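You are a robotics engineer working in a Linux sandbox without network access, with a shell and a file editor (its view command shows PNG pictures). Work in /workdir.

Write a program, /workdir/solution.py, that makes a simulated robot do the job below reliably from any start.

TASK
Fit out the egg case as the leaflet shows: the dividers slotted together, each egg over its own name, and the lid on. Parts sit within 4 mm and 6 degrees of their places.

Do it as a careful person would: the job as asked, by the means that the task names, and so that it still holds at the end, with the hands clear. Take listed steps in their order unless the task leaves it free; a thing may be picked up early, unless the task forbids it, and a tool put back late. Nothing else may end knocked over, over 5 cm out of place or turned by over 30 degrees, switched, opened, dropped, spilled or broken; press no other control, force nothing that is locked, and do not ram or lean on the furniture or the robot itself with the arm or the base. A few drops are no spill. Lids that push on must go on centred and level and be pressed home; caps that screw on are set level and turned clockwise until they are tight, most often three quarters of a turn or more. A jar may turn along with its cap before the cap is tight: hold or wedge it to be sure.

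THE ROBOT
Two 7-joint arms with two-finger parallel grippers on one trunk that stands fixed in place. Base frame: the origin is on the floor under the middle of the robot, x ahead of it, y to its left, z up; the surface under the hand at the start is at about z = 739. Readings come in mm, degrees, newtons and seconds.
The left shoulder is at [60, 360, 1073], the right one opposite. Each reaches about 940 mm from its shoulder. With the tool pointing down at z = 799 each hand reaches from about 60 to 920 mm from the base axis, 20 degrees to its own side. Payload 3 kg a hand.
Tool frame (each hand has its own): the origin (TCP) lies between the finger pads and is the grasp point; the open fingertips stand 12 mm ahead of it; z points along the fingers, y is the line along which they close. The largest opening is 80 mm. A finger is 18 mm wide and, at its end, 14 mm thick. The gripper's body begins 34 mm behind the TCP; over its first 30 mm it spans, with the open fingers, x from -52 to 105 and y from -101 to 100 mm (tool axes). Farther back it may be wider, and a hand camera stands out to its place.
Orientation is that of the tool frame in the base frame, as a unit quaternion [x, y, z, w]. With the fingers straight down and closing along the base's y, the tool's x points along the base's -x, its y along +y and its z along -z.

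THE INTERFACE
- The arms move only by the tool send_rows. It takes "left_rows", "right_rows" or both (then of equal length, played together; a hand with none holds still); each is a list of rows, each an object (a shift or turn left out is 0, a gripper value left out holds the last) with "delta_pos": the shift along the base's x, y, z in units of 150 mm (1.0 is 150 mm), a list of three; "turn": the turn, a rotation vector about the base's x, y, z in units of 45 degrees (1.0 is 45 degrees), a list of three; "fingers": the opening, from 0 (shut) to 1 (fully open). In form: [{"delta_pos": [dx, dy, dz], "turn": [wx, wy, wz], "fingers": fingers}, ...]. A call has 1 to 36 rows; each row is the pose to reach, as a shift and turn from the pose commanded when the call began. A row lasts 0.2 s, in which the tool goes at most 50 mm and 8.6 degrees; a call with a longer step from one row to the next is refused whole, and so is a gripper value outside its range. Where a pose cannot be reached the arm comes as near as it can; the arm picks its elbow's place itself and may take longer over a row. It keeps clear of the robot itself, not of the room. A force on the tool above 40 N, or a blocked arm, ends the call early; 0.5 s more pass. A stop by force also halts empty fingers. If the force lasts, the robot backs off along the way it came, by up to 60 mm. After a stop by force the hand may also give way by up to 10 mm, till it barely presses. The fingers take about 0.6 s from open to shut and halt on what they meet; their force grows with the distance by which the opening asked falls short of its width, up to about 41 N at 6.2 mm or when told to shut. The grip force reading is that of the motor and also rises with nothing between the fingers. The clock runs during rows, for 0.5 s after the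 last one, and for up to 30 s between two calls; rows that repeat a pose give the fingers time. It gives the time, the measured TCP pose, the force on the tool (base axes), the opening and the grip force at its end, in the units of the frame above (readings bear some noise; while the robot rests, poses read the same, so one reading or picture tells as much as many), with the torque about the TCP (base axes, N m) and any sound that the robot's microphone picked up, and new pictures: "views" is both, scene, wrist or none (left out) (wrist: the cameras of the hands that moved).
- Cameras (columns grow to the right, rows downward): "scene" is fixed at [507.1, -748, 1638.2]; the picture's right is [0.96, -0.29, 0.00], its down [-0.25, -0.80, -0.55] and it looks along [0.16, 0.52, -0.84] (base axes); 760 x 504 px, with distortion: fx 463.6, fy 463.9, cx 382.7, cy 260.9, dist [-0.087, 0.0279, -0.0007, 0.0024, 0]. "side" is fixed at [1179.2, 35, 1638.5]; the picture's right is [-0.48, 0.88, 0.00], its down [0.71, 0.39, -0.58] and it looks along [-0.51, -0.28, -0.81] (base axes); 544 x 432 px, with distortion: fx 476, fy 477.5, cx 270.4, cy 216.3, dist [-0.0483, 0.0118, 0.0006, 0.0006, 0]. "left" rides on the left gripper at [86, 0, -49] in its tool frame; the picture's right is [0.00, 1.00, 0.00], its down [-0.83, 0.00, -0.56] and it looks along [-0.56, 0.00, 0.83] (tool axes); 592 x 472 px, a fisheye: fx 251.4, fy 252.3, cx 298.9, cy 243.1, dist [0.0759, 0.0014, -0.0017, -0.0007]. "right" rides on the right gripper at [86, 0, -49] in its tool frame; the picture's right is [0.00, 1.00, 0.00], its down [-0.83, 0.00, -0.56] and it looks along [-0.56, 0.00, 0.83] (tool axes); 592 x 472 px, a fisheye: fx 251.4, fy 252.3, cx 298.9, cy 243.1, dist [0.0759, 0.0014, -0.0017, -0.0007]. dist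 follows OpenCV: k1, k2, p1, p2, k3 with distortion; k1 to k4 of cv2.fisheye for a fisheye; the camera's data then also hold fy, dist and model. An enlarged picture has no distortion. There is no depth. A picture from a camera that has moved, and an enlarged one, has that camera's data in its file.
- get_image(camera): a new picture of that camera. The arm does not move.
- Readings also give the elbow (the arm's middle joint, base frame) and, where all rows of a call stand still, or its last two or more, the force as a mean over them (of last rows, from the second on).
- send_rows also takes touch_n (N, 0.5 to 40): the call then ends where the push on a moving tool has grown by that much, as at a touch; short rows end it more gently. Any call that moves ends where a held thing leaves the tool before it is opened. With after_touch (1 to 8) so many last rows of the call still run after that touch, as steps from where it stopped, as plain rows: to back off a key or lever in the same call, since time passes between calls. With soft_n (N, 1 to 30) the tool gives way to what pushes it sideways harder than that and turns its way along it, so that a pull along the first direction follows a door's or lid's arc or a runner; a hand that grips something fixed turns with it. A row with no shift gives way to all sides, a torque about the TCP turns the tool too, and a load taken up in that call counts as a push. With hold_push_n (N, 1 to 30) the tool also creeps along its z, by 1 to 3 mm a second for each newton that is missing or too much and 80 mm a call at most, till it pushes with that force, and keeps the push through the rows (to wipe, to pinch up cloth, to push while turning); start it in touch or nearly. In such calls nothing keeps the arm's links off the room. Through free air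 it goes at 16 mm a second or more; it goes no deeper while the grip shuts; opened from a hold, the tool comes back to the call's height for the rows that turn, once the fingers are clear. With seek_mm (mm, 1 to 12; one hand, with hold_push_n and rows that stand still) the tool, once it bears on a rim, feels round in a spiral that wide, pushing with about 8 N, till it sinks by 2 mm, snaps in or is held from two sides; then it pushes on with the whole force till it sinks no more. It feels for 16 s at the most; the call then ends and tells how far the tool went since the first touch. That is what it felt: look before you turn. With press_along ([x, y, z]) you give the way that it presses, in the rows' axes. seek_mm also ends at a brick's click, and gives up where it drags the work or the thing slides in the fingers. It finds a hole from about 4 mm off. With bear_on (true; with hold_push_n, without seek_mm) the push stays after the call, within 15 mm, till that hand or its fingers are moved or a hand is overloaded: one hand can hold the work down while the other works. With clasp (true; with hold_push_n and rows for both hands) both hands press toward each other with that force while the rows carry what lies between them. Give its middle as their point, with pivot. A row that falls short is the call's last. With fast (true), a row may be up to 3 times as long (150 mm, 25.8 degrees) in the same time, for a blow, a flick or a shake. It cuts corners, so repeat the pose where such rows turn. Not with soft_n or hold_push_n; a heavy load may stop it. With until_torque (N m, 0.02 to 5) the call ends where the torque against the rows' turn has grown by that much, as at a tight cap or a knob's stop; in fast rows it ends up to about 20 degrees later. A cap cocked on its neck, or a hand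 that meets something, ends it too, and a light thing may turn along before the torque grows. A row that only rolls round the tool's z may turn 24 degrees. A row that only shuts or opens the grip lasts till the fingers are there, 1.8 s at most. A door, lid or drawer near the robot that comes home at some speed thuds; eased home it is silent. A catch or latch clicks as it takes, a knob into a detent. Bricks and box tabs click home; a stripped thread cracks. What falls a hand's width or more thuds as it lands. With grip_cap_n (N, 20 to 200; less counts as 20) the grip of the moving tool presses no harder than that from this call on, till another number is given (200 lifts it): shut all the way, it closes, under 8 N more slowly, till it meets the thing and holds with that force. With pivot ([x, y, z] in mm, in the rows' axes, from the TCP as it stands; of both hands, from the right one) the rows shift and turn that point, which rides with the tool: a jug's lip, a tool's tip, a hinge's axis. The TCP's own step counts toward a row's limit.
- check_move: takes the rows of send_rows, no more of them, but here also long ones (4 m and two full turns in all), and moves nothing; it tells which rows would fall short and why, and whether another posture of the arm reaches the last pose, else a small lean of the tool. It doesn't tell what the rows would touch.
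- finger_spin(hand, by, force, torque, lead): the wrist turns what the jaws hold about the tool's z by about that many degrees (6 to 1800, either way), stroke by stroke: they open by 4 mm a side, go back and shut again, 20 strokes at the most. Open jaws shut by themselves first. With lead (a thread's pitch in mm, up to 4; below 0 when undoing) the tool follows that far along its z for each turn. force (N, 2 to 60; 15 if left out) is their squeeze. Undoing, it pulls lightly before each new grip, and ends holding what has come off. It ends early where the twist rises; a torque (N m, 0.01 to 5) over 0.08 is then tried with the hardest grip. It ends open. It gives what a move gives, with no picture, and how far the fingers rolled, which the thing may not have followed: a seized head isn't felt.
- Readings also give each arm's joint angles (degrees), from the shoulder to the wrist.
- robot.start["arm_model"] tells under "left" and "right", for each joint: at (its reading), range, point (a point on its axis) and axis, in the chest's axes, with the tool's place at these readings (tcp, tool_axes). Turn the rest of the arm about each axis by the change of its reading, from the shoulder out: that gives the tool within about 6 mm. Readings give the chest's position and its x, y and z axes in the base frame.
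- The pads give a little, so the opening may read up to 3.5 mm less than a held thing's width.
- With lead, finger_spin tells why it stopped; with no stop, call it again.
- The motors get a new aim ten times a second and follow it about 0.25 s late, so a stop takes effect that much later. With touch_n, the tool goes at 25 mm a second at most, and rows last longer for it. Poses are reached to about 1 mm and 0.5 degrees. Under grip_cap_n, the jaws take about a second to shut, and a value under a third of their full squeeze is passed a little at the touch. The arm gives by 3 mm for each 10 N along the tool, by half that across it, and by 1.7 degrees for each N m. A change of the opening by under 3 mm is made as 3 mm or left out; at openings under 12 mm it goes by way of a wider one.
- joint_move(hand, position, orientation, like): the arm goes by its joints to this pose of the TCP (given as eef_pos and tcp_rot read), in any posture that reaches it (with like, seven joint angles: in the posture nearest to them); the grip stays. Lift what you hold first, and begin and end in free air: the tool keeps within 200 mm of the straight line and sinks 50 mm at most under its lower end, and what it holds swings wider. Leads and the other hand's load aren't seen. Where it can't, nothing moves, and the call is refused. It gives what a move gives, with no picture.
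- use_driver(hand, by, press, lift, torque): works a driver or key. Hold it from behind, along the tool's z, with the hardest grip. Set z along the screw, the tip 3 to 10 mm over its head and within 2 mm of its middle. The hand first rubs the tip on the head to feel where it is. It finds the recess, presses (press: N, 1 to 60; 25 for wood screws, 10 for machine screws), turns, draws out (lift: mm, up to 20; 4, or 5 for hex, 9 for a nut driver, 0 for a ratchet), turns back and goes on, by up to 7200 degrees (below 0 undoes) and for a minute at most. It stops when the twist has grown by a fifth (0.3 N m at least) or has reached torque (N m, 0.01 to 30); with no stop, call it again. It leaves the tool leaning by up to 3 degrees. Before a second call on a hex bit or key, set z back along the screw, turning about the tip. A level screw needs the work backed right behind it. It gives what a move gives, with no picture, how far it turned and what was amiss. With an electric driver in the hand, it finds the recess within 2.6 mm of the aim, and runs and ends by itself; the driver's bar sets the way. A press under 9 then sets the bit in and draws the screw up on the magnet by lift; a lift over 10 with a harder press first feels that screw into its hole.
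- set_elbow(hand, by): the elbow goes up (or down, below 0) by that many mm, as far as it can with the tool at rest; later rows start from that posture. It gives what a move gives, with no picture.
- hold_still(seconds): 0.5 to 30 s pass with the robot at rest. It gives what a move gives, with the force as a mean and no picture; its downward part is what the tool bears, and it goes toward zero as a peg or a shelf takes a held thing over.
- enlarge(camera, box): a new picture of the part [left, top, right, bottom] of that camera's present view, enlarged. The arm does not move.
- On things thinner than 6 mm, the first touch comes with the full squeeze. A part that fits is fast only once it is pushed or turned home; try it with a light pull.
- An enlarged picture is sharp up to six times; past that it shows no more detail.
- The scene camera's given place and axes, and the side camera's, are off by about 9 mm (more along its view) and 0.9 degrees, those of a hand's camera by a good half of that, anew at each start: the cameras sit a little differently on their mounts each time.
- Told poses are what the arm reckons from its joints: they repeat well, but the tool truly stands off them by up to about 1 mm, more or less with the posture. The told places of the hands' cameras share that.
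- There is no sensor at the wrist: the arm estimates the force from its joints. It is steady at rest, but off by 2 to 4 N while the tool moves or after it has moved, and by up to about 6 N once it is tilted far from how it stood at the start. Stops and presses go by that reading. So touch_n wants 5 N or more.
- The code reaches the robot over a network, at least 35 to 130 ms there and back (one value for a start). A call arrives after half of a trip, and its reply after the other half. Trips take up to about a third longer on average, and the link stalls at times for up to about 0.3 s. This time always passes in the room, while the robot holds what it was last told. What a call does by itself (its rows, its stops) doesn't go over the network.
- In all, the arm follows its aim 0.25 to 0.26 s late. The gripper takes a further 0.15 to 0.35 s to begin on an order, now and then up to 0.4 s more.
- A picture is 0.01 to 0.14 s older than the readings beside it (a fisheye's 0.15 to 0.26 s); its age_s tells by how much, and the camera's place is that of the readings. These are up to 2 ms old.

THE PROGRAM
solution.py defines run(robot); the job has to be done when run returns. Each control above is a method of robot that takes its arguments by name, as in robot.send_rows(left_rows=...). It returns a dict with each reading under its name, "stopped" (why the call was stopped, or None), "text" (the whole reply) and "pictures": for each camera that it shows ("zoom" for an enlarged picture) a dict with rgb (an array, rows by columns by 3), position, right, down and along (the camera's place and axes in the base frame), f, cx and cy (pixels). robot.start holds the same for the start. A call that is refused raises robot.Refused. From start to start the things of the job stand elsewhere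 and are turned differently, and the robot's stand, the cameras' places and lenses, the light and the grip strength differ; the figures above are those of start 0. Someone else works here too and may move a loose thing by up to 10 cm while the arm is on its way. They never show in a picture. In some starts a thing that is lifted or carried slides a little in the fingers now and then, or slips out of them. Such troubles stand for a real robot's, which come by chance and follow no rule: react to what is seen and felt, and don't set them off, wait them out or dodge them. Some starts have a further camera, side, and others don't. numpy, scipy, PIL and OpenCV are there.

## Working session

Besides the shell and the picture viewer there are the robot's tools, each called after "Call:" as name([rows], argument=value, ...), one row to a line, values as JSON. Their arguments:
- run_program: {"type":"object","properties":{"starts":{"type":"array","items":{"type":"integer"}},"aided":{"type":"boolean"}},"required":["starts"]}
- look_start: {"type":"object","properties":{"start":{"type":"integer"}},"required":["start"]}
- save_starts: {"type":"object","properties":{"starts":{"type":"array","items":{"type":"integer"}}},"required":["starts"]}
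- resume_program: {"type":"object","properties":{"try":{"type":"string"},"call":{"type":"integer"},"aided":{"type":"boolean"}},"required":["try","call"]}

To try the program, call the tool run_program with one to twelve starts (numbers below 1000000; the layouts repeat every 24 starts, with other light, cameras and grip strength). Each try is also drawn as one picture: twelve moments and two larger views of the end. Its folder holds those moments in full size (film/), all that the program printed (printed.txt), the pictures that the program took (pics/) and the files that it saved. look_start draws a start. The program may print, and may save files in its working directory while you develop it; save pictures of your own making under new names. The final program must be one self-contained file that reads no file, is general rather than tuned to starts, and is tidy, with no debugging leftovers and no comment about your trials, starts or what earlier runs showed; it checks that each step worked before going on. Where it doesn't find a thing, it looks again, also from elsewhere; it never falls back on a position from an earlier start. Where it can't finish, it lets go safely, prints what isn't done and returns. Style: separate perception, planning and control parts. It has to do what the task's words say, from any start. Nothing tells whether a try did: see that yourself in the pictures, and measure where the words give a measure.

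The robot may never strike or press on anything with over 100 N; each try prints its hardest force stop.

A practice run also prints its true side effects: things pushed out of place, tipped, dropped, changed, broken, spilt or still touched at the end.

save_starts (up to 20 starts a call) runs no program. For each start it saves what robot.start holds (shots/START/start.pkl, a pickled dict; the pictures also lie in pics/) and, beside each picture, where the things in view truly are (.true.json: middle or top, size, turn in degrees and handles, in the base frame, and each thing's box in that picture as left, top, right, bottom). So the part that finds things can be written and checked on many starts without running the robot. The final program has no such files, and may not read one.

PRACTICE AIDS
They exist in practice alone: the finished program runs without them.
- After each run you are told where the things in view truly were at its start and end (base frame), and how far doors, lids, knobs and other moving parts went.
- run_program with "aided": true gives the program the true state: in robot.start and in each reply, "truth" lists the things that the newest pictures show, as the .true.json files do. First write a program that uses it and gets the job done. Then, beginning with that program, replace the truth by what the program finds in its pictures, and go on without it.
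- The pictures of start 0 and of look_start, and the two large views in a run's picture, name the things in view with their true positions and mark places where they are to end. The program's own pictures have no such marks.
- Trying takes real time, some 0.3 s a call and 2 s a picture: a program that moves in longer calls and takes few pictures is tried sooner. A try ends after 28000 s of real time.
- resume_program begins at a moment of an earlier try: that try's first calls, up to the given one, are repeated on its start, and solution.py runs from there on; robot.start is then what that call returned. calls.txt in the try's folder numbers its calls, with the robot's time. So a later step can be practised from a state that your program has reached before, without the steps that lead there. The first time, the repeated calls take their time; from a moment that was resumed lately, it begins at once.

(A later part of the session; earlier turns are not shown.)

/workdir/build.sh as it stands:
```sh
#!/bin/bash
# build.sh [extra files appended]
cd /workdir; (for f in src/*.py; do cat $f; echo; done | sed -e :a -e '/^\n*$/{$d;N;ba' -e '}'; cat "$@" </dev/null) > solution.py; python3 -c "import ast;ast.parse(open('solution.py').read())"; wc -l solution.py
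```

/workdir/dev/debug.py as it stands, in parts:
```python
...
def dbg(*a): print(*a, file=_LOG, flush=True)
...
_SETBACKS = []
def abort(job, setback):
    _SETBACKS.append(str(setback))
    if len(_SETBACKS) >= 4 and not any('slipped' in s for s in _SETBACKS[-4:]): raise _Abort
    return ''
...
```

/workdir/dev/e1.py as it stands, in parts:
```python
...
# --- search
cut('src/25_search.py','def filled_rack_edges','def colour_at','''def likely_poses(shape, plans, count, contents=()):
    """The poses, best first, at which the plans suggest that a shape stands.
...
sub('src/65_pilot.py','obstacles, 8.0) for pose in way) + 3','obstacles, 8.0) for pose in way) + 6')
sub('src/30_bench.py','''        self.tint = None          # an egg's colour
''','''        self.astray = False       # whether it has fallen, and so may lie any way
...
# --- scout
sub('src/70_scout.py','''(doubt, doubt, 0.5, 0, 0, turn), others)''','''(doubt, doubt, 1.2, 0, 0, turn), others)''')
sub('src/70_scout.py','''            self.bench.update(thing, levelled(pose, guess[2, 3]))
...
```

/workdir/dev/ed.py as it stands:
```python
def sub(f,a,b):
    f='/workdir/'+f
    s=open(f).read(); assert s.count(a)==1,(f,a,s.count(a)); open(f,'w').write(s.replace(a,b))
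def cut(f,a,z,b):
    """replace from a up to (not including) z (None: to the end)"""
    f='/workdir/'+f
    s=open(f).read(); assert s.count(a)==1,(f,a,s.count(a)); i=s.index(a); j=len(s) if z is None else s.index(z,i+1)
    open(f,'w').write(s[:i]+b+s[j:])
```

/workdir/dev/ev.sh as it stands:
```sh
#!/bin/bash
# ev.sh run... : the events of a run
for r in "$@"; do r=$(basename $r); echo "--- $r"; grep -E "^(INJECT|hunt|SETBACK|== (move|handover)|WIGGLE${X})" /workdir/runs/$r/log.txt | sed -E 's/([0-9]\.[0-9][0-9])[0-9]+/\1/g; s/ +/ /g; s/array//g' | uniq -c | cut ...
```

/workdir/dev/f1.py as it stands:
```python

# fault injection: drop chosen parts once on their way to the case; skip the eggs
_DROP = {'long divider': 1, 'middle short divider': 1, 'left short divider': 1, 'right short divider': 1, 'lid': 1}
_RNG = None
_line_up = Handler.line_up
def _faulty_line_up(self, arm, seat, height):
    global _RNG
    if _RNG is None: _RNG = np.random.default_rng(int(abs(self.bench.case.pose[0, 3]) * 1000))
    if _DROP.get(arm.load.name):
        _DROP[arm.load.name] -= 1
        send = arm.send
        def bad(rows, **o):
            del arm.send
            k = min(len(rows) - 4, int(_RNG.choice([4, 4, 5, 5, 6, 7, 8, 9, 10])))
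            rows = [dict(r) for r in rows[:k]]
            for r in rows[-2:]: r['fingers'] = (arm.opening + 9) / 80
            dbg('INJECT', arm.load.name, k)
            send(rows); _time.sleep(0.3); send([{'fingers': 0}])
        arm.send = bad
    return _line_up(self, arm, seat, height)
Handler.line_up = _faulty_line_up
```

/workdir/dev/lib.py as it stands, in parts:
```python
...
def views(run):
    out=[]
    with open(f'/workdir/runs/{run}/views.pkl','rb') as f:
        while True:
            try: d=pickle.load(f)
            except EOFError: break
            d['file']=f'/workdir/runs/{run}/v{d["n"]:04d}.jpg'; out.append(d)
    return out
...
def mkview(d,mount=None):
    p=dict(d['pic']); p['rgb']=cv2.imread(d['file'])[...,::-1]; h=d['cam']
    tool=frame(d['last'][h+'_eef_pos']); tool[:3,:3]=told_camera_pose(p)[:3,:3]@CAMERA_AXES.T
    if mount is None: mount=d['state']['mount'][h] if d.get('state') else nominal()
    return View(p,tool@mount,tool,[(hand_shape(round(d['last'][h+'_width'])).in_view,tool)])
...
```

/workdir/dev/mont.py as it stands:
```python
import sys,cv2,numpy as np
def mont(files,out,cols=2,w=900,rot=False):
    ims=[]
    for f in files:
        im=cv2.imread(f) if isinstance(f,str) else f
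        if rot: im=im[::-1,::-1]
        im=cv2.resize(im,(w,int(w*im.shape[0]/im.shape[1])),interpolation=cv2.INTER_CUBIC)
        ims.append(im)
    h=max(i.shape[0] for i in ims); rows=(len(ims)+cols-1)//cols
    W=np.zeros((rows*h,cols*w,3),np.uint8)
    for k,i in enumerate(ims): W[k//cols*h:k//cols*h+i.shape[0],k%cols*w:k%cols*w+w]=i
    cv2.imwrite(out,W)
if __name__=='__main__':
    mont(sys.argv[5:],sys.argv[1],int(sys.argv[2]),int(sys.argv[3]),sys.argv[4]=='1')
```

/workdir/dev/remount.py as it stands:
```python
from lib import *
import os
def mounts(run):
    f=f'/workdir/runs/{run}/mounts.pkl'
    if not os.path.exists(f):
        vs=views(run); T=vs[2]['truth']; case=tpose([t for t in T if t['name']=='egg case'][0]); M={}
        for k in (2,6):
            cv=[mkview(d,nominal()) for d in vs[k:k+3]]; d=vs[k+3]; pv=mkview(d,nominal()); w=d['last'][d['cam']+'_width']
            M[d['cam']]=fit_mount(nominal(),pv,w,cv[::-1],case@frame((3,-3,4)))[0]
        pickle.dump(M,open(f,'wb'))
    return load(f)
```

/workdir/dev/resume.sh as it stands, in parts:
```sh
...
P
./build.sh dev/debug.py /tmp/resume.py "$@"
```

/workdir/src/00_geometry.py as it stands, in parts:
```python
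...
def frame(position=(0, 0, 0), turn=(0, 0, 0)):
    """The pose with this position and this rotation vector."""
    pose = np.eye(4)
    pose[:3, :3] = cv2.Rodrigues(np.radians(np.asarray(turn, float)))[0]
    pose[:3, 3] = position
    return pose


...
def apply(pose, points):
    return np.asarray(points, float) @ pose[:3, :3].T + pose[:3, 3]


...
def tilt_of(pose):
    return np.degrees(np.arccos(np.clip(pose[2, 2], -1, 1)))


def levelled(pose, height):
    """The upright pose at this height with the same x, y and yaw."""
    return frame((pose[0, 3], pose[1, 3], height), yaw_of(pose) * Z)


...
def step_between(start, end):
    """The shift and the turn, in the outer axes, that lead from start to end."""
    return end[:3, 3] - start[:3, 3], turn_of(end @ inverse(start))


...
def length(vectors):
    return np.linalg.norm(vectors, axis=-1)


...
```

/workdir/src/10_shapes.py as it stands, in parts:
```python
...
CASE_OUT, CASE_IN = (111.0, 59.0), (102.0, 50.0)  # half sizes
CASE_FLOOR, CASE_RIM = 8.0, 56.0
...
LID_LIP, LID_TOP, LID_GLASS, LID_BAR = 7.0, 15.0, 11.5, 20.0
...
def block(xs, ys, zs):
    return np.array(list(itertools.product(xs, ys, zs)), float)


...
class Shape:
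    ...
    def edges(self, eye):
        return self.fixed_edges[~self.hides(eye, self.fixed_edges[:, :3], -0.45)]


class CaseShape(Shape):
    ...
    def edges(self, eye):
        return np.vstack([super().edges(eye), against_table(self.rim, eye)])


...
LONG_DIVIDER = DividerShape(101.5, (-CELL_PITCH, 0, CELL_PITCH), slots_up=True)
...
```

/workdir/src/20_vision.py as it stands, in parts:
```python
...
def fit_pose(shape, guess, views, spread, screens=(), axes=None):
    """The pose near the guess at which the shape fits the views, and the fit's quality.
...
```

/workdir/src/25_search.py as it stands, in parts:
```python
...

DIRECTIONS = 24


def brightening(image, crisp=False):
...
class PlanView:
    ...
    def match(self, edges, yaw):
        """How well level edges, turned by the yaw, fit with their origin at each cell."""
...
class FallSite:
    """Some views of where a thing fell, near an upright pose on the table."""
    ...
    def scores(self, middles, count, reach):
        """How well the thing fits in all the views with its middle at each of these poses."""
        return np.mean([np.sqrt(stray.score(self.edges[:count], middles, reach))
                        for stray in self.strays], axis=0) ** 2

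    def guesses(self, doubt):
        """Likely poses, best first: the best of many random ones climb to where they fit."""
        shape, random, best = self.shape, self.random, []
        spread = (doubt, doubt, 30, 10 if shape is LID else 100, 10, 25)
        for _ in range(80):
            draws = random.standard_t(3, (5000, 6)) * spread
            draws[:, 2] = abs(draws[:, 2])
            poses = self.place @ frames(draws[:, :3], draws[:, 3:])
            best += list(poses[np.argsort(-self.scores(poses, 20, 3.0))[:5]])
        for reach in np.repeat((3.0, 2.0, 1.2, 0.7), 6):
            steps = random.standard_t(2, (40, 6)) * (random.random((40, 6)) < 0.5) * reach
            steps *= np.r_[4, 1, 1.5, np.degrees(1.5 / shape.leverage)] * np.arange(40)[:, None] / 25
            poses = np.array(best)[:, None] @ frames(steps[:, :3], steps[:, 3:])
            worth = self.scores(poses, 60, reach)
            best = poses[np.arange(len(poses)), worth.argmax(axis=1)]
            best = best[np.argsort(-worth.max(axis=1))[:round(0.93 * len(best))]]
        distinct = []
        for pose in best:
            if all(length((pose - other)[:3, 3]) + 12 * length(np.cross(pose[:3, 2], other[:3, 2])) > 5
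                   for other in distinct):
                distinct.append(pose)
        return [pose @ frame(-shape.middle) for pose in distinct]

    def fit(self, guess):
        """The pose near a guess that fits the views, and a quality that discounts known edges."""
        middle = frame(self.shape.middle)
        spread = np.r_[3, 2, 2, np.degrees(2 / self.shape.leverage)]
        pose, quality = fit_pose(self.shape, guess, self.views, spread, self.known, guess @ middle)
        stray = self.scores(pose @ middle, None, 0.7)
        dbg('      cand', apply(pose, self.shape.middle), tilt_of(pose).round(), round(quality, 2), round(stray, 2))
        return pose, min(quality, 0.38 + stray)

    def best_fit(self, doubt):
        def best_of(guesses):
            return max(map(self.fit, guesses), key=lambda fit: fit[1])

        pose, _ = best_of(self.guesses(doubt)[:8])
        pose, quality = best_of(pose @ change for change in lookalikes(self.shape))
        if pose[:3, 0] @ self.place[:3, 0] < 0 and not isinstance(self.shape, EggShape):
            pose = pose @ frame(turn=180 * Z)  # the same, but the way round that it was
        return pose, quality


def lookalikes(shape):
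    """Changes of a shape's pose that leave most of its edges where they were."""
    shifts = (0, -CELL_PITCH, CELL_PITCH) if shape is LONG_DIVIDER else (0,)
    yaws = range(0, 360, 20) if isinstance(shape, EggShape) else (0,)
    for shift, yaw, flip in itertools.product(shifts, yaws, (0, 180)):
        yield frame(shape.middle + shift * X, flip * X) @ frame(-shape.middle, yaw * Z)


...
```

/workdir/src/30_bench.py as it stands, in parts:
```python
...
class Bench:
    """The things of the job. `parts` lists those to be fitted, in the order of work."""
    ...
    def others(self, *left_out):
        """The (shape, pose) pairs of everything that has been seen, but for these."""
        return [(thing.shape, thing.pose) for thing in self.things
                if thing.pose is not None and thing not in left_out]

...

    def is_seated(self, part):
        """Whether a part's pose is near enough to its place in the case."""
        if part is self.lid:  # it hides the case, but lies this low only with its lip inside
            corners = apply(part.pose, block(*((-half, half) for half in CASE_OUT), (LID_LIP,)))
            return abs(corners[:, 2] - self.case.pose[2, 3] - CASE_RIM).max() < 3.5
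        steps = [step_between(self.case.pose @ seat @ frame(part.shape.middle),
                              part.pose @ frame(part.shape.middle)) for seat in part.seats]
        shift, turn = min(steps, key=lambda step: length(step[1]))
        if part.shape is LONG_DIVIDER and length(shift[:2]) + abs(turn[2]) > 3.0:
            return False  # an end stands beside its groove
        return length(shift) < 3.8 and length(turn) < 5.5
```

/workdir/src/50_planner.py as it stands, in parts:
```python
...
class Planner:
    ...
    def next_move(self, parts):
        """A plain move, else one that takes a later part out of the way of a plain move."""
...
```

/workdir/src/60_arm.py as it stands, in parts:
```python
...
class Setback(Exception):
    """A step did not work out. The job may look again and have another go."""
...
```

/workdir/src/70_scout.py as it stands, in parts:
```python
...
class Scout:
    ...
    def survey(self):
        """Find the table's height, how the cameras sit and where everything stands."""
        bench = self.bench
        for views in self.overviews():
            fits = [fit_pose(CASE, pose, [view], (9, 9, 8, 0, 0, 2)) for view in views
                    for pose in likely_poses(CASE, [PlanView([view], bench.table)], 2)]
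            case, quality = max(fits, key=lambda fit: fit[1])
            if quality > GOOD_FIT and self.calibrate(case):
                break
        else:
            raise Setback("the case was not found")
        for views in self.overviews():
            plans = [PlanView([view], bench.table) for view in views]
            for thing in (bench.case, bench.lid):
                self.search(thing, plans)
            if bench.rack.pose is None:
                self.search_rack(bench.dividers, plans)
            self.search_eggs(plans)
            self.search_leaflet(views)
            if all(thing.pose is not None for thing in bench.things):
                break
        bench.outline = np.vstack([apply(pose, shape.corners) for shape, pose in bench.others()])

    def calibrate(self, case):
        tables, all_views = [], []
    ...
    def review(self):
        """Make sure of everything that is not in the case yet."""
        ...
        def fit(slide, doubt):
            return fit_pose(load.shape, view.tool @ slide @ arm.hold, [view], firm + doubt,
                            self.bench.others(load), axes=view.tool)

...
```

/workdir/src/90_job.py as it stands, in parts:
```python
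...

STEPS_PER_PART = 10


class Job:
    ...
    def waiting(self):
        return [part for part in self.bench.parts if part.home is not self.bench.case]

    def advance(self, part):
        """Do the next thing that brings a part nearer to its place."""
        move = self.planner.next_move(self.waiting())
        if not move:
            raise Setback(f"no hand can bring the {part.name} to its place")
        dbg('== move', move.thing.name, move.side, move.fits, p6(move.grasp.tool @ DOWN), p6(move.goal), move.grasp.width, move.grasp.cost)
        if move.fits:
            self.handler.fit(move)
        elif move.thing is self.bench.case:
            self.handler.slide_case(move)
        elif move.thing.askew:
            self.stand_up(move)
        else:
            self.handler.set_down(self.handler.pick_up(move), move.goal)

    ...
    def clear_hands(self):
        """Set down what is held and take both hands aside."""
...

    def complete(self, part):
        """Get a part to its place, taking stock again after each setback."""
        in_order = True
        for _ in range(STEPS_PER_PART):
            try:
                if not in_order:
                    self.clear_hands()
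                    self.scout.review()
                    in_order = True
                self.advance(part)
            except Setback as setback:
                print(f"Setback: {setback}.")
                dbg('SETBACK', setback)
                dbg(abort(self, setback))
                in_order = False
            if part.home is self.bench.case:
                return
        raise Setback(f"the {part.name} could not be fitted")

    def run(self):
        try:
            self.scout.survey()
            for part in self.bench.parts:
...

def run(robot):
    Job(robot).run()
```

```bash
cd /workdir/dev && cat > t33.py <<'E'
import lib
from lib import *
import re,time
from remount import mounts
from multiprocessing import Pool
jobs=[]
for run in sys.argv[1:]:
    vs={d['n']:d for d in views(run)}; last=[]; k=-1; mounts(run); seen=[]
    for l in open(f'../runs/{run}/log.txt'):
        if m:=re.match(r'#(\d+) enlarge',l): last.append(int(m[1]))
        if m:=re.match(r'hunt ([a-z ]+) \[(.*)\] \[(.*?)\] ([0-9.]+) (\(.*)?',l):
            k+=1
            if float(m[4])<.54 or seen.count(m[5])>1: continue
            seen.append(m[5]); jobs.append((run,k,[vs[n] for n in last[-3:]],m[1],np.array(m[2].split(),float),m[5]))
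def one(j):
    run,k,ds,name,p,tr=j; st=ds[0]['state']; b=Bench(); b.table=st['table']
    for t in b.things: t.pose=st['things'][t.name][0]
    th=[t for t in b.things if t.name==name][0]; pose=frame(p[:3],p[3:])
    V=[mkview(d,mounts(run)[d['cam']]) for d in ds]; fs=FallSite(th.shape,levelled(pose,b.table),V,b.others(th))
    pose,q=fs.fit(pose); out=[]
    for c in list(lookalikes(th.shape))[:2]:
        P,q=fs.fit(pose@c); out.append((tilt_of(P),q,fs.scores(P@frame(th.shape.middle),None,.7)))
    return f'{run} {k} {name[:10]} {np.array(out).ravel()} {tr}'
with Pool(2) as p:
    for r in p.imap(one,jobs): print(r)
E
OMP_NUM_THREADS=1 python3 t33.py 019_start12 019_start18 017_start18; W=150 ./ev.sh 019_start18 | sed -n 31,45p
```

```text
019_start12 0 long divid [92.73  0.78  0.46 87.18  0.58  0.34] ('TRUE', [733.0, -27.0, 755.0], -95.0, 90)
019_start12 1 long divid [91.3   0.73  0.42 88.71  0.58  0.34] ('TRUE', [733.0, -27.0, 755.0], -95.0, 90)
019_start12 2 middle sho [84.91  0.73  0.62 94.59  0.64  0.52] ('TRUE', [741.0, -90.0, 760.0], -105.0, 86)
019_start12 3 middle sho [85.65  0.8   0.69 94.16  0.67  0.58] ('TRUE', [741.0, -90.0, 760.0], -105.0, 86)
019_start12 4 left short [89.47  0.75  0.66 90.24  0.68  0.57] ('TRUE', [714.0, -160.0, 764.0], -95.0, 90)
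019_start12 5 left short [90.01  0.67  0.61 90.    0.6   0.53] ('TRUE', [714.0, -160.0, 764.0], -95.0, 90)
019_start18 0 long divid [178.12   0.77   0.46   0.7    0.75   0.55] ('TRUE', [767.0, -259.0, 770.0], -94.0, 0)
019_start18 1 long divid [179.17   0.76   0.45   0.32   0.7    0.53] ('TRUE', [767.0, -259.0, 770.0], -94.0, 0)
019_start18 2 long divid [  0.9    0.85   0.63 179.09   0.8    0.51] ('TRUE', [696.0, 111.0, 762.0], -28.0, 0)
019_start18 3 long divid [  1.1    0.8    0.6  178.93   0.75   0.49] ('TRUE', [696.0, 111.0, 762.0], -28.0, 0)
019_start18 4 middle sho [  4.37   0.73   0.46 174.77   0.6    0.4 ] ('TRUE', [744.0, -301.0, 770.0], -95.0, 0)
019_start18 5 middle sho [  0.35   0.74   0.51 179.89   0.58   0.45] ('TRUE', [744.0, -301.0, 770.0], -95.0, 0)
019_start18 6 left short [88.21  0.78  0.6  91.38  0.66  0.51] ('TRUE', [725.0, -291.0, 760.0], -94.0, 90)
019_start18 7 left short [87.41  0.66  0.59 91.06  0.56  0.53] ('TRUE', [725.0, -291.0, 760.0], -94.0, 90)
019_start18 8 right shor [89.73  0.75  0.59 89.69  0.68  0.51] ('TRUE', [642.0, -216.0, 752.0], -93.0, 90)
019_start18 9 right shor [89.93  0.72  0.6  89.65  0.61  0.5 ] ('TRUE', [642.0, -216.0, 752.0], -93.0, 90)
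017_start18 0 long divid [ 23.95   0.61   0.36 156.22   0.53   0.3 ] ('TRUE', [725.0, -136.0, 810.0], -93.0, 24)
017_start18 1 long divid [ 24.16   0.55   0.31 156.     0.5    0.26] ('TRUE', [725.0, -136.0, 810.0], -93.0, 24)
  1 == move left short divider left True [-13.5 0. 20. 0. -0. 0. ] [-52. 0. 8. 0. 0. 90.] 4.0 1.68
  1 WIGGLE
  1 == move right short divider right True [ 13.5 0. 20. 0. -0. 180. ] [ 52. 0. 8. 0. 0. -90.] 4.0 1.68
  1 INJECT right short divider 8
  1 SETBACK the right short divider slipped out of the fingers
  1 hunt right short divider [ 652.79 -216.3 751.78 68.49 -70.68 -71.79] [ 640.81 -215.76 751.82] 0.75 ('TRUE', [642.0, -216.0, 752.0], -93.0, 90)
  1 hunt right short divider [ 652.9 -216.09 751.71 68.29 -70.91 -71.38] [ 640.92 -215.57 751.73] 0.72 ('TRUE', [642.0, -216.0, 752.0], -93.0, 90)
  4 SETBACK no hand can bring the right short divider to its place
```

```bash
cd /workdir/dev && python3 - <<'E'
from ed import *
cut('src/25_search.py','    def fit(self, guess):\n        """The pose near a guess that fits the views, and','def lookalikes','''    def fit(self, guess):
        """The pose near a guess that fits the views, its quality and its share of stray edges."""
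        middle = frame(self.shape.middle)
        spread = np.r_[3, 2, 2, np.degrees(2 / self.shape.leverage)]
        pose, quality = fit_pose(self.shape, guess, self.views, spread, self.known, guess @ middle)
        return pose, quality, self.scores(pose @ middle, None, 0.7)

    def best_fit(self, doubt):
        """The thing's likeliest pose, and a quality that discounts the edges of known things."""
        def best_of(guesses):
            return max(map(self.fit, guesses), key=lambda fit: fit[1] + 2 * fit[2])

        pose, *_ = best_of(self.guesses(doubt)[:8])
        pose, quality, stray = best_of(pose @ change for change in lookalikes(self.shape))
        if pose[:3, 0] @ self.place[:3, 0] < 0 and not isinstance(self.shape, EggShape):
            pose = pose @ frame(turn=180 * Z)  # the same, but the way round that it was
        return pose, min(quality, 0.38 + stray)


''')
sub('src/25_search.py',"""            draws = random.standard_t(3, (5000, 6)) * spread
            draws[:, 2] = abs(draws[:, 2])
""","""            draws = random.standard_t(3, (5000, 6)) * spread
            draws[:, 2] = abs(draws[:, 2])
            draws = draws[(length(draws[:, :2]) < FALL_RANGE) & (draws[:, 2] < 2 * CASE_RIM)]
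""")
sub('src/25_search.py',"DIRECTIONS = 24\n","DIRECTIONS = 24\nFALL_RANGE = 300.0  # how far from the hand a fallen thing is looked for\n")
sub('src/25_search.py',"""            steps *= np.r_[4, 1, 1.5, np.degrees(1.5 / shape.leverage)] * np.arange(40)[:, None] / 25
""","""            steps *= np.outer(np.arange(40) / 25, (4, 1, 1.5, *np.degrees(1.5 / shape.leverage)))
""")
sub('src/25_search.py',"""        distinct = []
        for pose in best:
            if all(length((pose - other)[:3, 3]) + 12 * length(np.cross(pose[:3, 2], other[:3, 2])) > 5
                   for other in distinct):
                distinct.append(pose)
        return [pose @ frame(-shape.middle) for pose in distinct]
""","""        distinct = []
        while len(best):
            distinct.append(best[0] @ frame(-shape.middle))
            leans = length(np.cross(best[:, :3, 2], best[0, :3, 2]))
            best = best[length(best[:, :3, 3] - best[0, :3, 3]) + 12 * leans > 5]
        return distinct
""")
# bench
cut('src/30_bench.py','    def is_seated(self, part):',None,'''    def is_seated(self, part, leeway=1.0):
        """Whether a part's pose is near enough to its place in the case."""
        if part is self.lid:  # it hides the case, but lies this low only with its lip inside
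            corners = apply(part.pose, block(*((-half, half) for half in CASE_OUT), (LID_LIP,)))
            return abs(corners[:, 2] - self.case.pose[2, 3] - CASE_RIM).max() < 3.5
        steps = [step_between(self.case.pose @ seat @ frame(part.shape.middle),
                              part.pose @ frame(part.shape.middle)) for seat in part.seats]
        shift, turn = min(steps, key=lambda step: length(step[1]))
        if part.shape is LONG_DIVIDER and length(shift[:2]) + abs(turn[2]) > 3.0:
            return False  # an end stands beside its groove
        return length(shift) < 3.8 * leeway and length(turn) < 5.5 * leeway
''')
sub('src/70_scout.py',"""            if all(thing.pose is not None for thing in bench.things):
                break
        bench.outline""","""            if all(thing.pose is not None for thing in bench.things):
                break
        if missing := [part.name for part in bench.parts if part.pose is None]:
            raise Setback(f"not found: {', '.join(missing)}")
        bench.outline""")
cut('src/90_job.py','    def complete(self, part):','def run(robot)','''    def complete(self, part):
        """Get a part to its place, taking stock again after each setback."""
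        in_order = True
        for _ in range(STEPS_PER_PART):
            in_order = attempt(self.advance if in_order else self.take_stock)
            if in_order and part.home is self.bench.case:
                return True
        if part.lost or not self.bench.is_seated(part, leeway=2.0):
            return False
        part.home = self.bench.case  # it can't be put right, but is in nothing's way
        return attempt(self.take_stock)

    def run(self):
        if attempt(self.scout.survey, tries=3):
            all(map(self.complete, self.bench.parts))
        attempt(self.clear_hands, tries=3)
        undone = ", ".join(part.name for part in self.bench.parts
                           if part in self.waiting() or not self.bench.is_seated(part))
        print(f"Not at their places: {undone}." if undone else "The egg case is fitted out.")


''')
sub('src/90_job.py','''STEPS_PER_PART = 10

''','''STEPS_PER_PART = 16


def attempt(step, tries=1):
    """Whether a step came off, at one of so many tries."""
    for _ in range(tries):
        try:
            step()
            return True
        except Setback as setback:
            print(f"Setback: {setback}.")
            dbg('SETBACK', setback, abort(setback))
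    return False

''')
sub('src/90_job.py','''    def advance(self, part):
        """Do the next thing that brings a part nearer to its place."""
        move = self.planner.next_move(self.waiting())
        if not move:
            raise Setback(f"no hand can bring the {part.name} to its place")
''','''    def advance(self):
        """Do the next thing that brings the first waiting part nearer to its place."""
        parts = self.waiting()
        move = self.planner.next_move(parts)
        if not move:
            raise Setback(f"no hand can bring the {parts[0].name} to its place")
''')
sub('src/90_job.py','''    def complete(self, part):''','''    def take_stock(self):
        self.clear_hands()
        self.scout.review()

    def complete(self, part):''')
sub('dev/debug.py','def abort(job, setback):','def abort(setback):')
sub('dev/debug.py',"if len(_SETBACKS) >= 4 and not any('slipped' in s for s in _SETBACKS[-4:]): raise _Abort","if len(_SETBACKS) >= 6 and not any('slipped' in s for s in _SETBACKS[-6:]): raise _Abort")
E
cd .. && ./build.sh dev/debug.py
```

```text
2341 solution.py
```

Call:
run_program(starts=[16,20,2,18], aided=true)

```text
start 16: the program ran to its end; ended at 544 s after 331 calls; force stops 0; side effects: none; picture: runs/020_start16/film.png
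truly, at the start (base frame, mm): egg case middle [798.0, -168.0, 761.0], turned -119.0 degrees; long divider middle [670.0, -498.0, 753.0], turned -119.0 degrees; short divider middle [565.0, -440.0, 753.0], turned -119.0 degrees; short divider middle [600.0, -459.0, 753.0], turned -119.0 degrees; short divider middle [635.0, -478.0, 753.0], turned -119.0 degrees; boxed thrush egg middle [657.0, -16.0, 749.0], turned -62.0 degrees; boxed dove egg middle [860.0, 27.0, 750.0], turned -123.0 degrees; boxed plover egg middle [665.0, 157.0, 754.0], turned -69.0 degrees; boxed rook egg middle [777.0, 63.0, 753.0], turned -71.0 degrees; boxed kestrel egg middle [860.0, 143.0, 752.0], turned -63.0 degrees; boxed grebe egg middle [643.0, 59.0, 752.0], turned -99.0 degrees; boxed nightjar egg middle [835.0, 252.0, 751.0], turned -82.0 degrees; boxed starling egg middle [714.0, 252.0, 750.0], turned -75.0 degrees; glazed lid middle [836.0, -478.0, 750.0], turned -115.0 degrees; divider rack middle [618.0, -469.0, 742.0], turned -119.0 degrees
truly, at the end (base frame, mm): egg case middle [693.0, -140.0, 761.0], turned -146.0 degrees; long divider middle [693.0, -140.0, 753.0], turned -146.0 degrees; short divider middle [651.0, -169.0, 753.0], turned -55.0 degrees; short divider middle [736.0, -110.0, 753.0], turned -55.0 degrees; short divider middle [693.0, -140.0, 753.0], turned -56.0 degrees; boxed thrush egg middle [771.0, -118.0, 757.0], turned -144.0 degrees; boxed dove egg middle [731.0, -147.0, 758.0], turned -146.0 degrees; boxed plover egg middle [687.0, -177.0, 762.0], turned -146.0 degrees; boxed rook egg middle [643.0, -203.0, 761.0], turned -148.0 degrees; boxed kestrel egg middle [744.0, -74.0, 760.0], turned -145.0 degrees; boxed grebe egg middle [700.0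, -104.0, 760.0], turned -146.0 degrees; boxed nightjar egg middle [657.0, -134.0, 759.0], turned -146.0 degrees; boxed starling egg middle [615.0, -161.0, 758.0], turned -146.0 degrees; glazed lid middle [693.0, -140.0, 799.0], turned -145.0 degrees; divider rack middle [618.0, -469.0, 742.0], turned -119.0 degrees
Setback: the dove egg was not as it had been.
The egg case is fitted out.

start 20: the program ran to its end; ended at 438 s after 255 calls; force stops 0; side effects: none; picture: runs/020_start20/film.png
truly, at the start (base frame, mm): egg case middle [728.0, 33.0, 758.0], turned -81.0 degrees; long divider middle [724.0, -278.0, 750.0], turned -97.0 degrees; short divider middle [605.0, -264.0, 750.0], turned -97.0 degrees; short divider middle [645.0, -269.0, 750.0], turned -97.0 degrees; short divider middle [684.0, -274.0, 750.0], turned -97.0 degrees; boxed thrush egg middle [704.0, 204.0, 746.0], turned -86.0 degrees; boxed dove egg middle [845.0, 106.0, 747.0], turned -99.0 degrees; boxed plover egg middle [604.0, 284.0, 751.0], turned -92.0 degrees; boxed rook egg middle [850.0, 321.0, 750.0], turned -118.0 degrees; boxed kestrel egg middle [829.0, 224.0, 750.0], turned -105.0 degrees; boxed grebe egg middle [639.0, 212.0, 749.0], turned -87.0 degrees; boxed nightjar egg middle [715.0, 415.0, 748.0], turned -100.0 degrees; boxed starling egg middle [634.0, 389.0, 747.0], turned -119.0 degrees; glazed lid middle [851.0, -259.0, 747.0], turned -94.0 degrees; divider rack middle [664.0, -271.0, 739.0], turned -97.0 degrees
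truly, at the end (base frame, mm): egg case middle [645.0, 24.0, 758.0], turned -99.0 degrees; long divider middle [646.0, 24.0, 750.0], turned -99.0 degrees; short divider middle [638.0, -27.0, 750.0], turned 171.0 degrees; short divider middle [653.0, 75.0, 750.0], turned 171.0 degrees; short divider middle [646.0, 24.0, 750.0], turned 171.0 degrees; boxed thrush egg middle [683.0, 98.0, 754.0], turned -100.0 degrees; boxed dove egg middle [675.0, 46.0, 755.0], turned -98.0 degrees; boxed plover egg middle [667.0, -6.0, 759.0], turned -99.0 degrees; boxed rook egg middle [658.0, -56.0, 758.0], turned -100.0 degrees; boxed kestrel egg middle [631.0, 104.0, 758.0], turned -99.0 degrees; boxed grebe egg middle [623.0, 53.0, 757.0], turned -99.0 degrees; boxed nightjar egg middle [615.0, 1.0, 756.0], turned -99.0 degrees; boxed starling egg middle [608.0, -50.0, 755.0], turned -99.0 degrees; glazed lid middle [645.0, 24.0, 796.0], turned -99.0 degrees; divider rack middle [664.0, -271.0, 739.0], turned -97.0 degrees
The egg case is fitted out.

start 2: the program ran to its end; ended at 467 s after 260 calls; force stops 0; side effects: none; picture: runs/020_start2/film.png
truly, at the start (base frame, mm): egg case middle [803.0, 117.0, 763.0], turned -105.0 degrees; long divider middle [782.0, -238.0, 755.0], turned -88.0 degrees; short divider middle [662.0, -242.0, 755.0], turned -88.0 degrees; short divider middle [702.0, -241.0, 755.0], turned -88.0 degrees; short divider middle [742.0, -240.0, 755.0], turned -88.0 degrees; boxed thrush egg middle [709.0, 287.0, 751.0], turned -94.0 degrees; boxed dove egg middle [872.0, 307.0, 752.0], turned -119.0 degrees; boxed plover egg middle [592.0, 340.0, 756.0], turned -63.0 degrees; boxed rook egg middle [691.0,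 355.0, 755.0], turned -82.0 degrees; boxed kestrel egg middle [794.0, 323.0, 754.0], turned -91.0 degrees; boxed grebe egg middle [612.0, 271.0, 754.0], turned -60.0 degrees; boxed nightjar egg middle [807.0, 479.0, 753.0], turned -86.0 degrees; boxed starling egg middle [577.0, 412.0, 752.0], turned -110.0 degrees; glazed lid middle [909.0, -212.0, 752.0], turned -92.0 degrees; divider rack middle [722.0, -240.0, 744.0], turned -88.0 degrees
truly, at the end (base frame, mm): egg case middle [648.0, 64.0, 763.0], turned -87.0 degrees; long divider middle [648.0, 64.0, 755.0], turned -87.0 degrees; short divider middle [652.0, 13.0, 755.0], turned -177.0 degrees; short divider middle [645.0, 116.0, 755.0], turned -177.0 degrees; short divider middle [648.0, 65.0, 755.0], turned -177.0 degrees; boxed thrush egg middle [669.0, 145.0, 759.0], turned -88.0 degrees; boxed dove egg middle [672.0, 92.0, 760.0], turned -86.0 degrees; boxed plover egg middle [676.0, 39.0, 764.0], turned -87.0 degrees; boxed rook egg middle [677.0, -11.0, 763.0], turned -89.0 degrees; boxed kestrel egg middle [619.0, 143.0, 762.0], turned -88.0 degrees; boxed grebe egg middle [620.0, 88.0, 762.0], turned -87.0 degrees; boxed nightjar egg middle [623.0, 36.0, 761.0], turned -87.0 degrees; boxed starling egg middle [626.0, -15.0, 760.0], turned -87.0 degrees; glazed lid middle [647.0, 64.0, 801.0], turned -87.0 degrees; divider rack middle [722.0, -240.0, 744.0], turned -88.0 degrees
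The egg case is fitted out.

start 18: the program ran to its end; ended at 508 s after 277 calls; force stops 0; side effects: none; picture: runs/020_start18/film.png
truly, at the start (base frame, mm): egg case middle [778.0, -8.0, 778.0], turned -117.0 degrees; long divider middle [784.0, -304.0, 770.0], turned -95.0 degrees; short divider middle [665.0, -293.0, 770.0], turned -95.0 degrees; short divider middle [705.0, -297.0, 770.0], turned -95.0 degrees; short divider middle [745.0, -300.0, 770.0], turned -95.0 degrees; boxed thrush egg middle [834.0, 169.0, 765.0], turned -57.0 degrees; boxed dove egg middle [937.0, 224.0, 767.0], turned -94.0 degrees; boxed plover egg middle [645.0, 273.0, 770.0], turned -99.0 degrees; boxed rook egg middle [762.0, 270.0, 769.0], turned -111.0 degrees; boxed kestrel egg middle [842.0, 303.0, 769.0], turned -55.0 degrees; boxed grebe egg middle [687.0, 172.0, 769.0], turned -112.0 degrees; boxed nightjar egg middle [702.0, 394.0, 767.0], turned -47.0 degrees; boxed starling egg middle [626.0, 401.0, 766.0], turned -81.0 degrees; glazed lid middle [941.0, -290.0, 767.0], turned -110.0 degrees; divider rack middle [725.0, -299.0, 758.0], turned -95.0 degrees
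truly, at the end (base frame, mm): egg case middle [672.0, -1.0, 778.0], turned -89.0 degrees; long divider middle [672.0, -1.0, 770.0], turned -89.0 degrees; short divider middle [672.0, -52.0, 770.0], turned -179.0 degrees; short divider middle [671.0, 52.0, 770.0], turned -179.0 degrees; short divider middle [672.0, 0.0, 770.0], turned -179.0 degrees; boxed thrush egg middle [696.0, 77.0, 773.0], turned -91.0 degrees; boxed dove egg middle [697.0, 26.0, 775.0], turned -90.0 degrees; boxed plover egg middle [698.0, -27.0, 778.0], turned -89.0 degrees; boxed rook egg middle [699.0, -78.0, 777.0], turned -91.0 degrees; boxed kestrel egg middle [644.0, 77.0, 777.0], turned -90.0 degrees; boxed grebe egg middle [645.0, 24.0, 777.0], turned -90.0 degrees; boxed nightjar egg middle [646.0, -27.0, 775.0], turned -90.0 degrees; boxed starling egg middle [647.0, -78.0, 774.0], turned -91.0 degrees; glazed lid middle [672.0, -1.0, 816.0], turned -89.0 degrees; divider rack middle [725.0, -299.0, 758.0], turned -95.0 degrees
The egg case is fitted out.
```

```bash
cd /workdir && cat dev/noeggs.py; cat > dev/f2.py <<'E'

_DROP = {'lid': 3}
_binit = Bench.__init__
def _only_lid(self):
    _binit(self)
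Job.run_all = Job.run
def _lid_run(self):
    attempt(self.scout.survey)
    for p in self.bench.parts[:1]: self.complete(p)
    self.bench.parts = self.bench.parts[:1] + [self.bench.lid]
    print(self.complete(self.bench.lid))
    attempt(self.clear_hands)
Job.run = _lid_run
E
./build.sh dev/debug.py dev/f1.py dev/f2.py
```

```text
_survey = Scout.survey
def _s2(self):
    _survey(self)
    self.bench.parts[:] = [p for p in self.bench.parts if not p.is_egg]
Scout.survey = _s2
2375 solution.py
```

Call:
run_program(starts=[16,20], aided=true)

```text
start 16: the program ran to its end; ended at 408 s after 220 calls; force stops 0; side effects: none; picture: runs/021_start16/film.png
truly, at the start (base frame, mm): egg case middle [798.0, -168.0, 761.0], turned -119.0 degrees; long divider middle [670.0, -498.0, 753.0], turned -119.0 degrees; short divider middle [565.0, -440.0, 753.0], turned -119.0 degrees; short divider middle [600.0, -459.0, 753.0], turned -119.0 degrees; short divider middle [635.0, -478.0, 753.0], turned -119.0 degrees; boxed thrush egg middle [657.0, -16.0, 749.0], turned -62.0 degrees; boxed dove egg middle [860.0, 27.0, 750.0], turned -123.0 degrees; boxed plover egg middle [665.0, 157.0, 754.0], turned -69.0 degrees; boxed rook egg middle [777.0, 63.0, 753.0], turned -71.0 degrees; boxed kestrel egg middle [860.0, 143.0, 752.0], turned -63.0 degrees; boxed grebe egg middle [643.0, 59.0, 752.0], turned -99.0 degrees; boxed nightjar egg middle [835.0, 252.0, 751.0], turned -82.0 degrees; boxed starling egg middle [714.0, 252.0, 750.0], turned -75.0 degrees; glazed lid middle [836.0, -478.0, 750.0], turned -115.0 degrees; divider rack middle [618.0, -469.0, 742.0], turned -119.0 degrees
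truly, at the end (base frame, mm): egg case middle [693.0, -140.0, 761.0], turned -146.0 degrees; long divider middle [693.0, -140.0, 753.0], turned -146.0 degrees; short divider middle [565.0, -440.0, 753.0], turned -119.0 degrees; short divider middle [600.0, -459.0, 753.0], turned -119.0 degrees; short divider middle [635.0, -479.0, 753.0], turned -119.0 degrees; boxed thrush egg middle [657.0, -16.0, 749.0], turned -62.0 degrees; boxed dove egg middle [860.0, 27.0, 750.0], turned -123.0 degrees; boxed plover egg middle [665.0, 157.0, 754.0], turned -69.0 degrees; boxed rook egg middle [777.0, 63.0, 753.0], turned -71.0 degrees; boxed kestrel egg middle [860.0, 143.0, 752.0], turned -63.0 degrees; boxed grebe egg middle [643.0, 59.0, 752.0], turned -99.0 degrees; boxed nightjar egg middle [835.0, 252.0, 751.0], turned -82.0 degrees; boxed starling egg middle [714.0, 252.0, 750.0], turned -75.0 degrees; glazed lid middle [693.0, -140.0, 799.0], turned -146.0 degrees; divider rack middle [618.0, -469.0, 742.0], turned -119.0 degrees
Setback: the lid slipped out of the fingers.
Setback: the lid slipped out of the fingers.
Setback: the lid slipped out of the fingers.
True

start 20: the program ran to its end; ended at 466 s after 226 calls; force stops 0; side effects: none; picture: runs/021_start20/film.png
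truly, at the start (base frame, mm): egg case middle [728.0, 33.0, 758.0], turned -81.0 degrees; long divider middle [724.0, -278.0, 750.0], turned -97.0 degrees; short divider middle [605.0, -264.0, 750.0], turned -97.0 degrees; short divider middle [645.0, -269.0, 750.0], turned -97.0 degrees; short divider middle [684.0, -274.0, 750.0], turned -97.0 degrees; boxed thrush egg middle [704.0, 204.0, 746.0], turned -86.0 degrees; boxed dove egg middle [845.0, 106.0, 747.0], turned -99.0 degrees; boxed plover egg middle [604.0, 284.0, 751.0], turned -92.0 degrees; boxed rook egg middle [850.0, 321.0, 750.0], turned -118.0 degrees; boxed kestrel egg middle [829.0, 224.0, 750.0], turned -105.0 degrees; boxed grebe egg middle [639.0, 212.0, 749.0], turned -87.0 degrees; boxed nightjar egg middle [715.0, 415.0, 748.0], turned -100.0 degrees; boxed starling egg middle [634.0, 389.0, 747.0], turned -119.0 degrees; glazed lid middle [851.0, -259.0, 747.0], turned -94.0 degrees; divider rack middle [664.0, -271.0, 739.0], turned -97.0 degrees
truly, at the end (base frame, mm): egg case middle [727.0, 36.0, 758.0], turned -81.0 degrees; long divider middle [727.0, 37.0, 750.0], turned -81.0 degrees; short divider middle [605.0, -264.0, 750.0], turned -97.0 degrees; short divider middle [645.0, -269.0, 750.0], turned -97.0 degrees; short divider middle [684.0, -274.0, 750.0], turned -97.0 degrees; boxed thrush egg middle [704.0, 204.0, 746.0], turned -86.0 degrees; boxed dove egg middle [845.0, 106.0, 747.0], turned -99.0 degrees; boxed plover egg middle [604.0, 284.0, 751.0], turned -92.0 degrees; boxed rook egg middle [850.0, 321.0, 750.0], turned -118.0 degrees; boxed kestrel egg middle [829.0, 224.0, 750.0], turned -105.0 degrees; boxed grebe egg middle [639.0, 212.0, 749.0],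 turned -87.0 degrees; boxed nightjar egg middle [715.0, 415.0, 748.0], turned -100.0 degrees; boxed starling egg middle [634.0, 389.0, 747.0], turned -119.0 degrees; glazed lid middle [727.0, 36.0, 796.0], turned -81.0 degrees; divider rack middle [664.0, -271.0, 739.0], turned -97.0 degrees
Setback: the lid slipped out of the fingers.
Setback: the lid slipped out of the fingers.
Setback: the lid slipped out of the fingers.
Setback: the lid was not as it had been.
True
```

```bash
cd /workdir && W=150 dev/ev.sh runs/021_*
```

```text
--- 021_start16
  1 == move case right False [ 0. -54.5 53. 0. -0. 180. ] [ 689.18 -143.31 732.33 -0. -0. -146. ] 9.0 2.72
  1 == move long divider right True [ 0. 0. 20. 0. -0. 180.] [0. 0. 8. 0. 0. 0.] 4.0 0.0
  1 == move lid right True [ 0. 0. 28. 11.77 11.77 -89.44] [ 0. 0. 49. 0. 0. 0.] 22.0 1.50
  1 INJECT lid 9
  1 SETBACK the lid slipped out of the fingers 
  1 hunt lid [ 776.41 -339.92 736.54 -3.35 -1.12 -126.59] [ 777.13 -339.2 757.01] 0.77 ('TRUE', [778.0, -340.0, 755.0], -127.0, 3)
  1 hunt lid [ 776.35 -339.81 737.18 -3.42 -1.08 -126.63] [ 777.09 -339.09 757.66] 0.8 ('TRUE', [778.0, -340.0, 755.0], -127.0, 3)
  1 == move lid right False [ 0. 0. 28. 0. -0. 90.] [ 776.35 -339.81 737.18 -3.42 -1.08 -126.63] 22.0 1.22e-16
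  1 == move lid right True [ 0. 0. 28. 0. -0. 90.] [ 0. 0. 49. 0. 0. 0.] 22.0 1.22e-16
  1 INJECT lid 5
  1 SETBACK the lid slipped out of the fingers 
  1 hunt lid [ 792.25 -338.24 732.22 0.1 0.53 -40.85] [ 792.41 -338.34 752.72] 0.79 ('TRUE', [793.0, -339.0, 750.0], -41.0, 0)
  1 hunt lid [ 792.43 -338.08 732.16 0.09 0.38 -40.85] [ 792.54 -338.16 752.66] 0.82 ('TRUE', [793.0, -339.0, 750.0], -41.0, 0)
  1 == move lid right True [ 0. 0. 28. 0. -0. 90.] [ 0. 0. 49. 0. 0. 0.] 22.0 1.22e-16
  1 INJECT lid 7
  1 SETBACK the lid slipped out of the fingers 
  1 hunt lid [ 775.41 -308.67 731.83 0.18 0.37 -56.97] [ 775.49 -308.78 752.33] 0.74 ('TRUE', [776.0, -309.0, 750.0], -57.0, 0)
  1 hunt lid [ 775.44 -308.41 732.22 0.07 0.5 -56.9 ] [ 775.57 -308.52 752.72] 0.77 ('TRUE', [776.0, -309.0, 750.0], -57.0, 0)
  1 == move lid right True [ 0. 0. 28. 0. -0. 90.] [ 0. 0. 49. 0. 0. 0.] 22.0 1.22e-16
--- 021_start20
  1 == move long divider right True [ 0. 0. 20. 0. -0. 180.] [0. 0. 8. 0. 0. 0.] 4.0 0.0
  1 == move lid right True [ 0. 0. 28. 27.41 21.03 -102.29] [ 0. 0. 49. 0. 0. 0.] 22.0 3.51
  1 INJECT lid 10
  1 SETBACK the lid slipped out of the fingers 
  1 hunt lid [780.57 -80.6 775.38 11.12 23.78 -78.44] [784.13 -88.22 794.08] 0.81 ('TRUE', [783.0, -87.0, 791.0], -81.0, 24)
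  1 hunt lid [780.1 -80.67 775.45 10.95 23.87 -78.35] [783.73 -88.26 794.14] 0.81 ('TRUE', [783.0, -87.0, 791.0], -81.0, 24)
  1 == move lid right False [ 0. 0. 28. 11.77 11.77 -89.44] [780.1 -80.67 775.45 10.95 23.87 -78.35] 22.0 1.50
  1 == move lid right True [ 0. 0. 28. 27.41 21.03 -102.29] [ 0. 0. 49. 0. 0. 0.] 22.0 3.51
  1 INJECT lid 6
  1 SETBACK the lid slipped out of the fingers 
  1 hunt lid [ 835.85 -185.84 730.21 -0.12 -0.25 -81.87] [ 835.82 -185.75 750.71] 0.8 ('TRUE', [835.0, -186.0, 747.0], -82.0, 0)
  1 hunt lid [ 835.64 -185.84 730.26 -0.18 -0.03 -81.93] [ 835.68 -185.79 750.76] 0.84 ('TRUE', [835.0, -186.0, 747.0], -82.0, 0)
  1 == move lid right True [ 0. 0. 28. 27.41 21.03 -102.29] [ 0. 0. 49. 0. 0. 0.] 22.0 3.51
  1 INJECT lid 6
  1 SETBACK the lid slipped out of the fingers 
  1 hunt lid [ 823.05 -163.5 753.98 9.35 11.51 -83.53] [ 823.8 -168.25 773.91] 0.74 ('TRUE', [823.0, -167.0, 771.0], -84.0, 14)
  1 hunt lid [ 822.81 -163.36 754.63 9.16 11.5 -83.61] [ 823.59 -168.05 774.57] 0.78 ('TRUE', [823.0, -167.0, 771.0], -84.0, 14)
  1 == move lid right False [ 0. 0. 28. 11.77 11.77 -89.44] [ 822.81 -163.36 754.63 9.16 11.5 -83.61] 22.0 1.50
  1 == move lid right True [ 0. 0. 28. 27.41 21.03 -102.29] [ 0. 0. 49. 0. 0. 0.] 22.0 3.51
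  1 SETBACK the lid was not as it had been 
  1 == move lid right True [ 0. 0. 28. 13.73 10.54 -104.32] [ 0. 0. 49. 0. 0. 0.] 22.0 2.01
```

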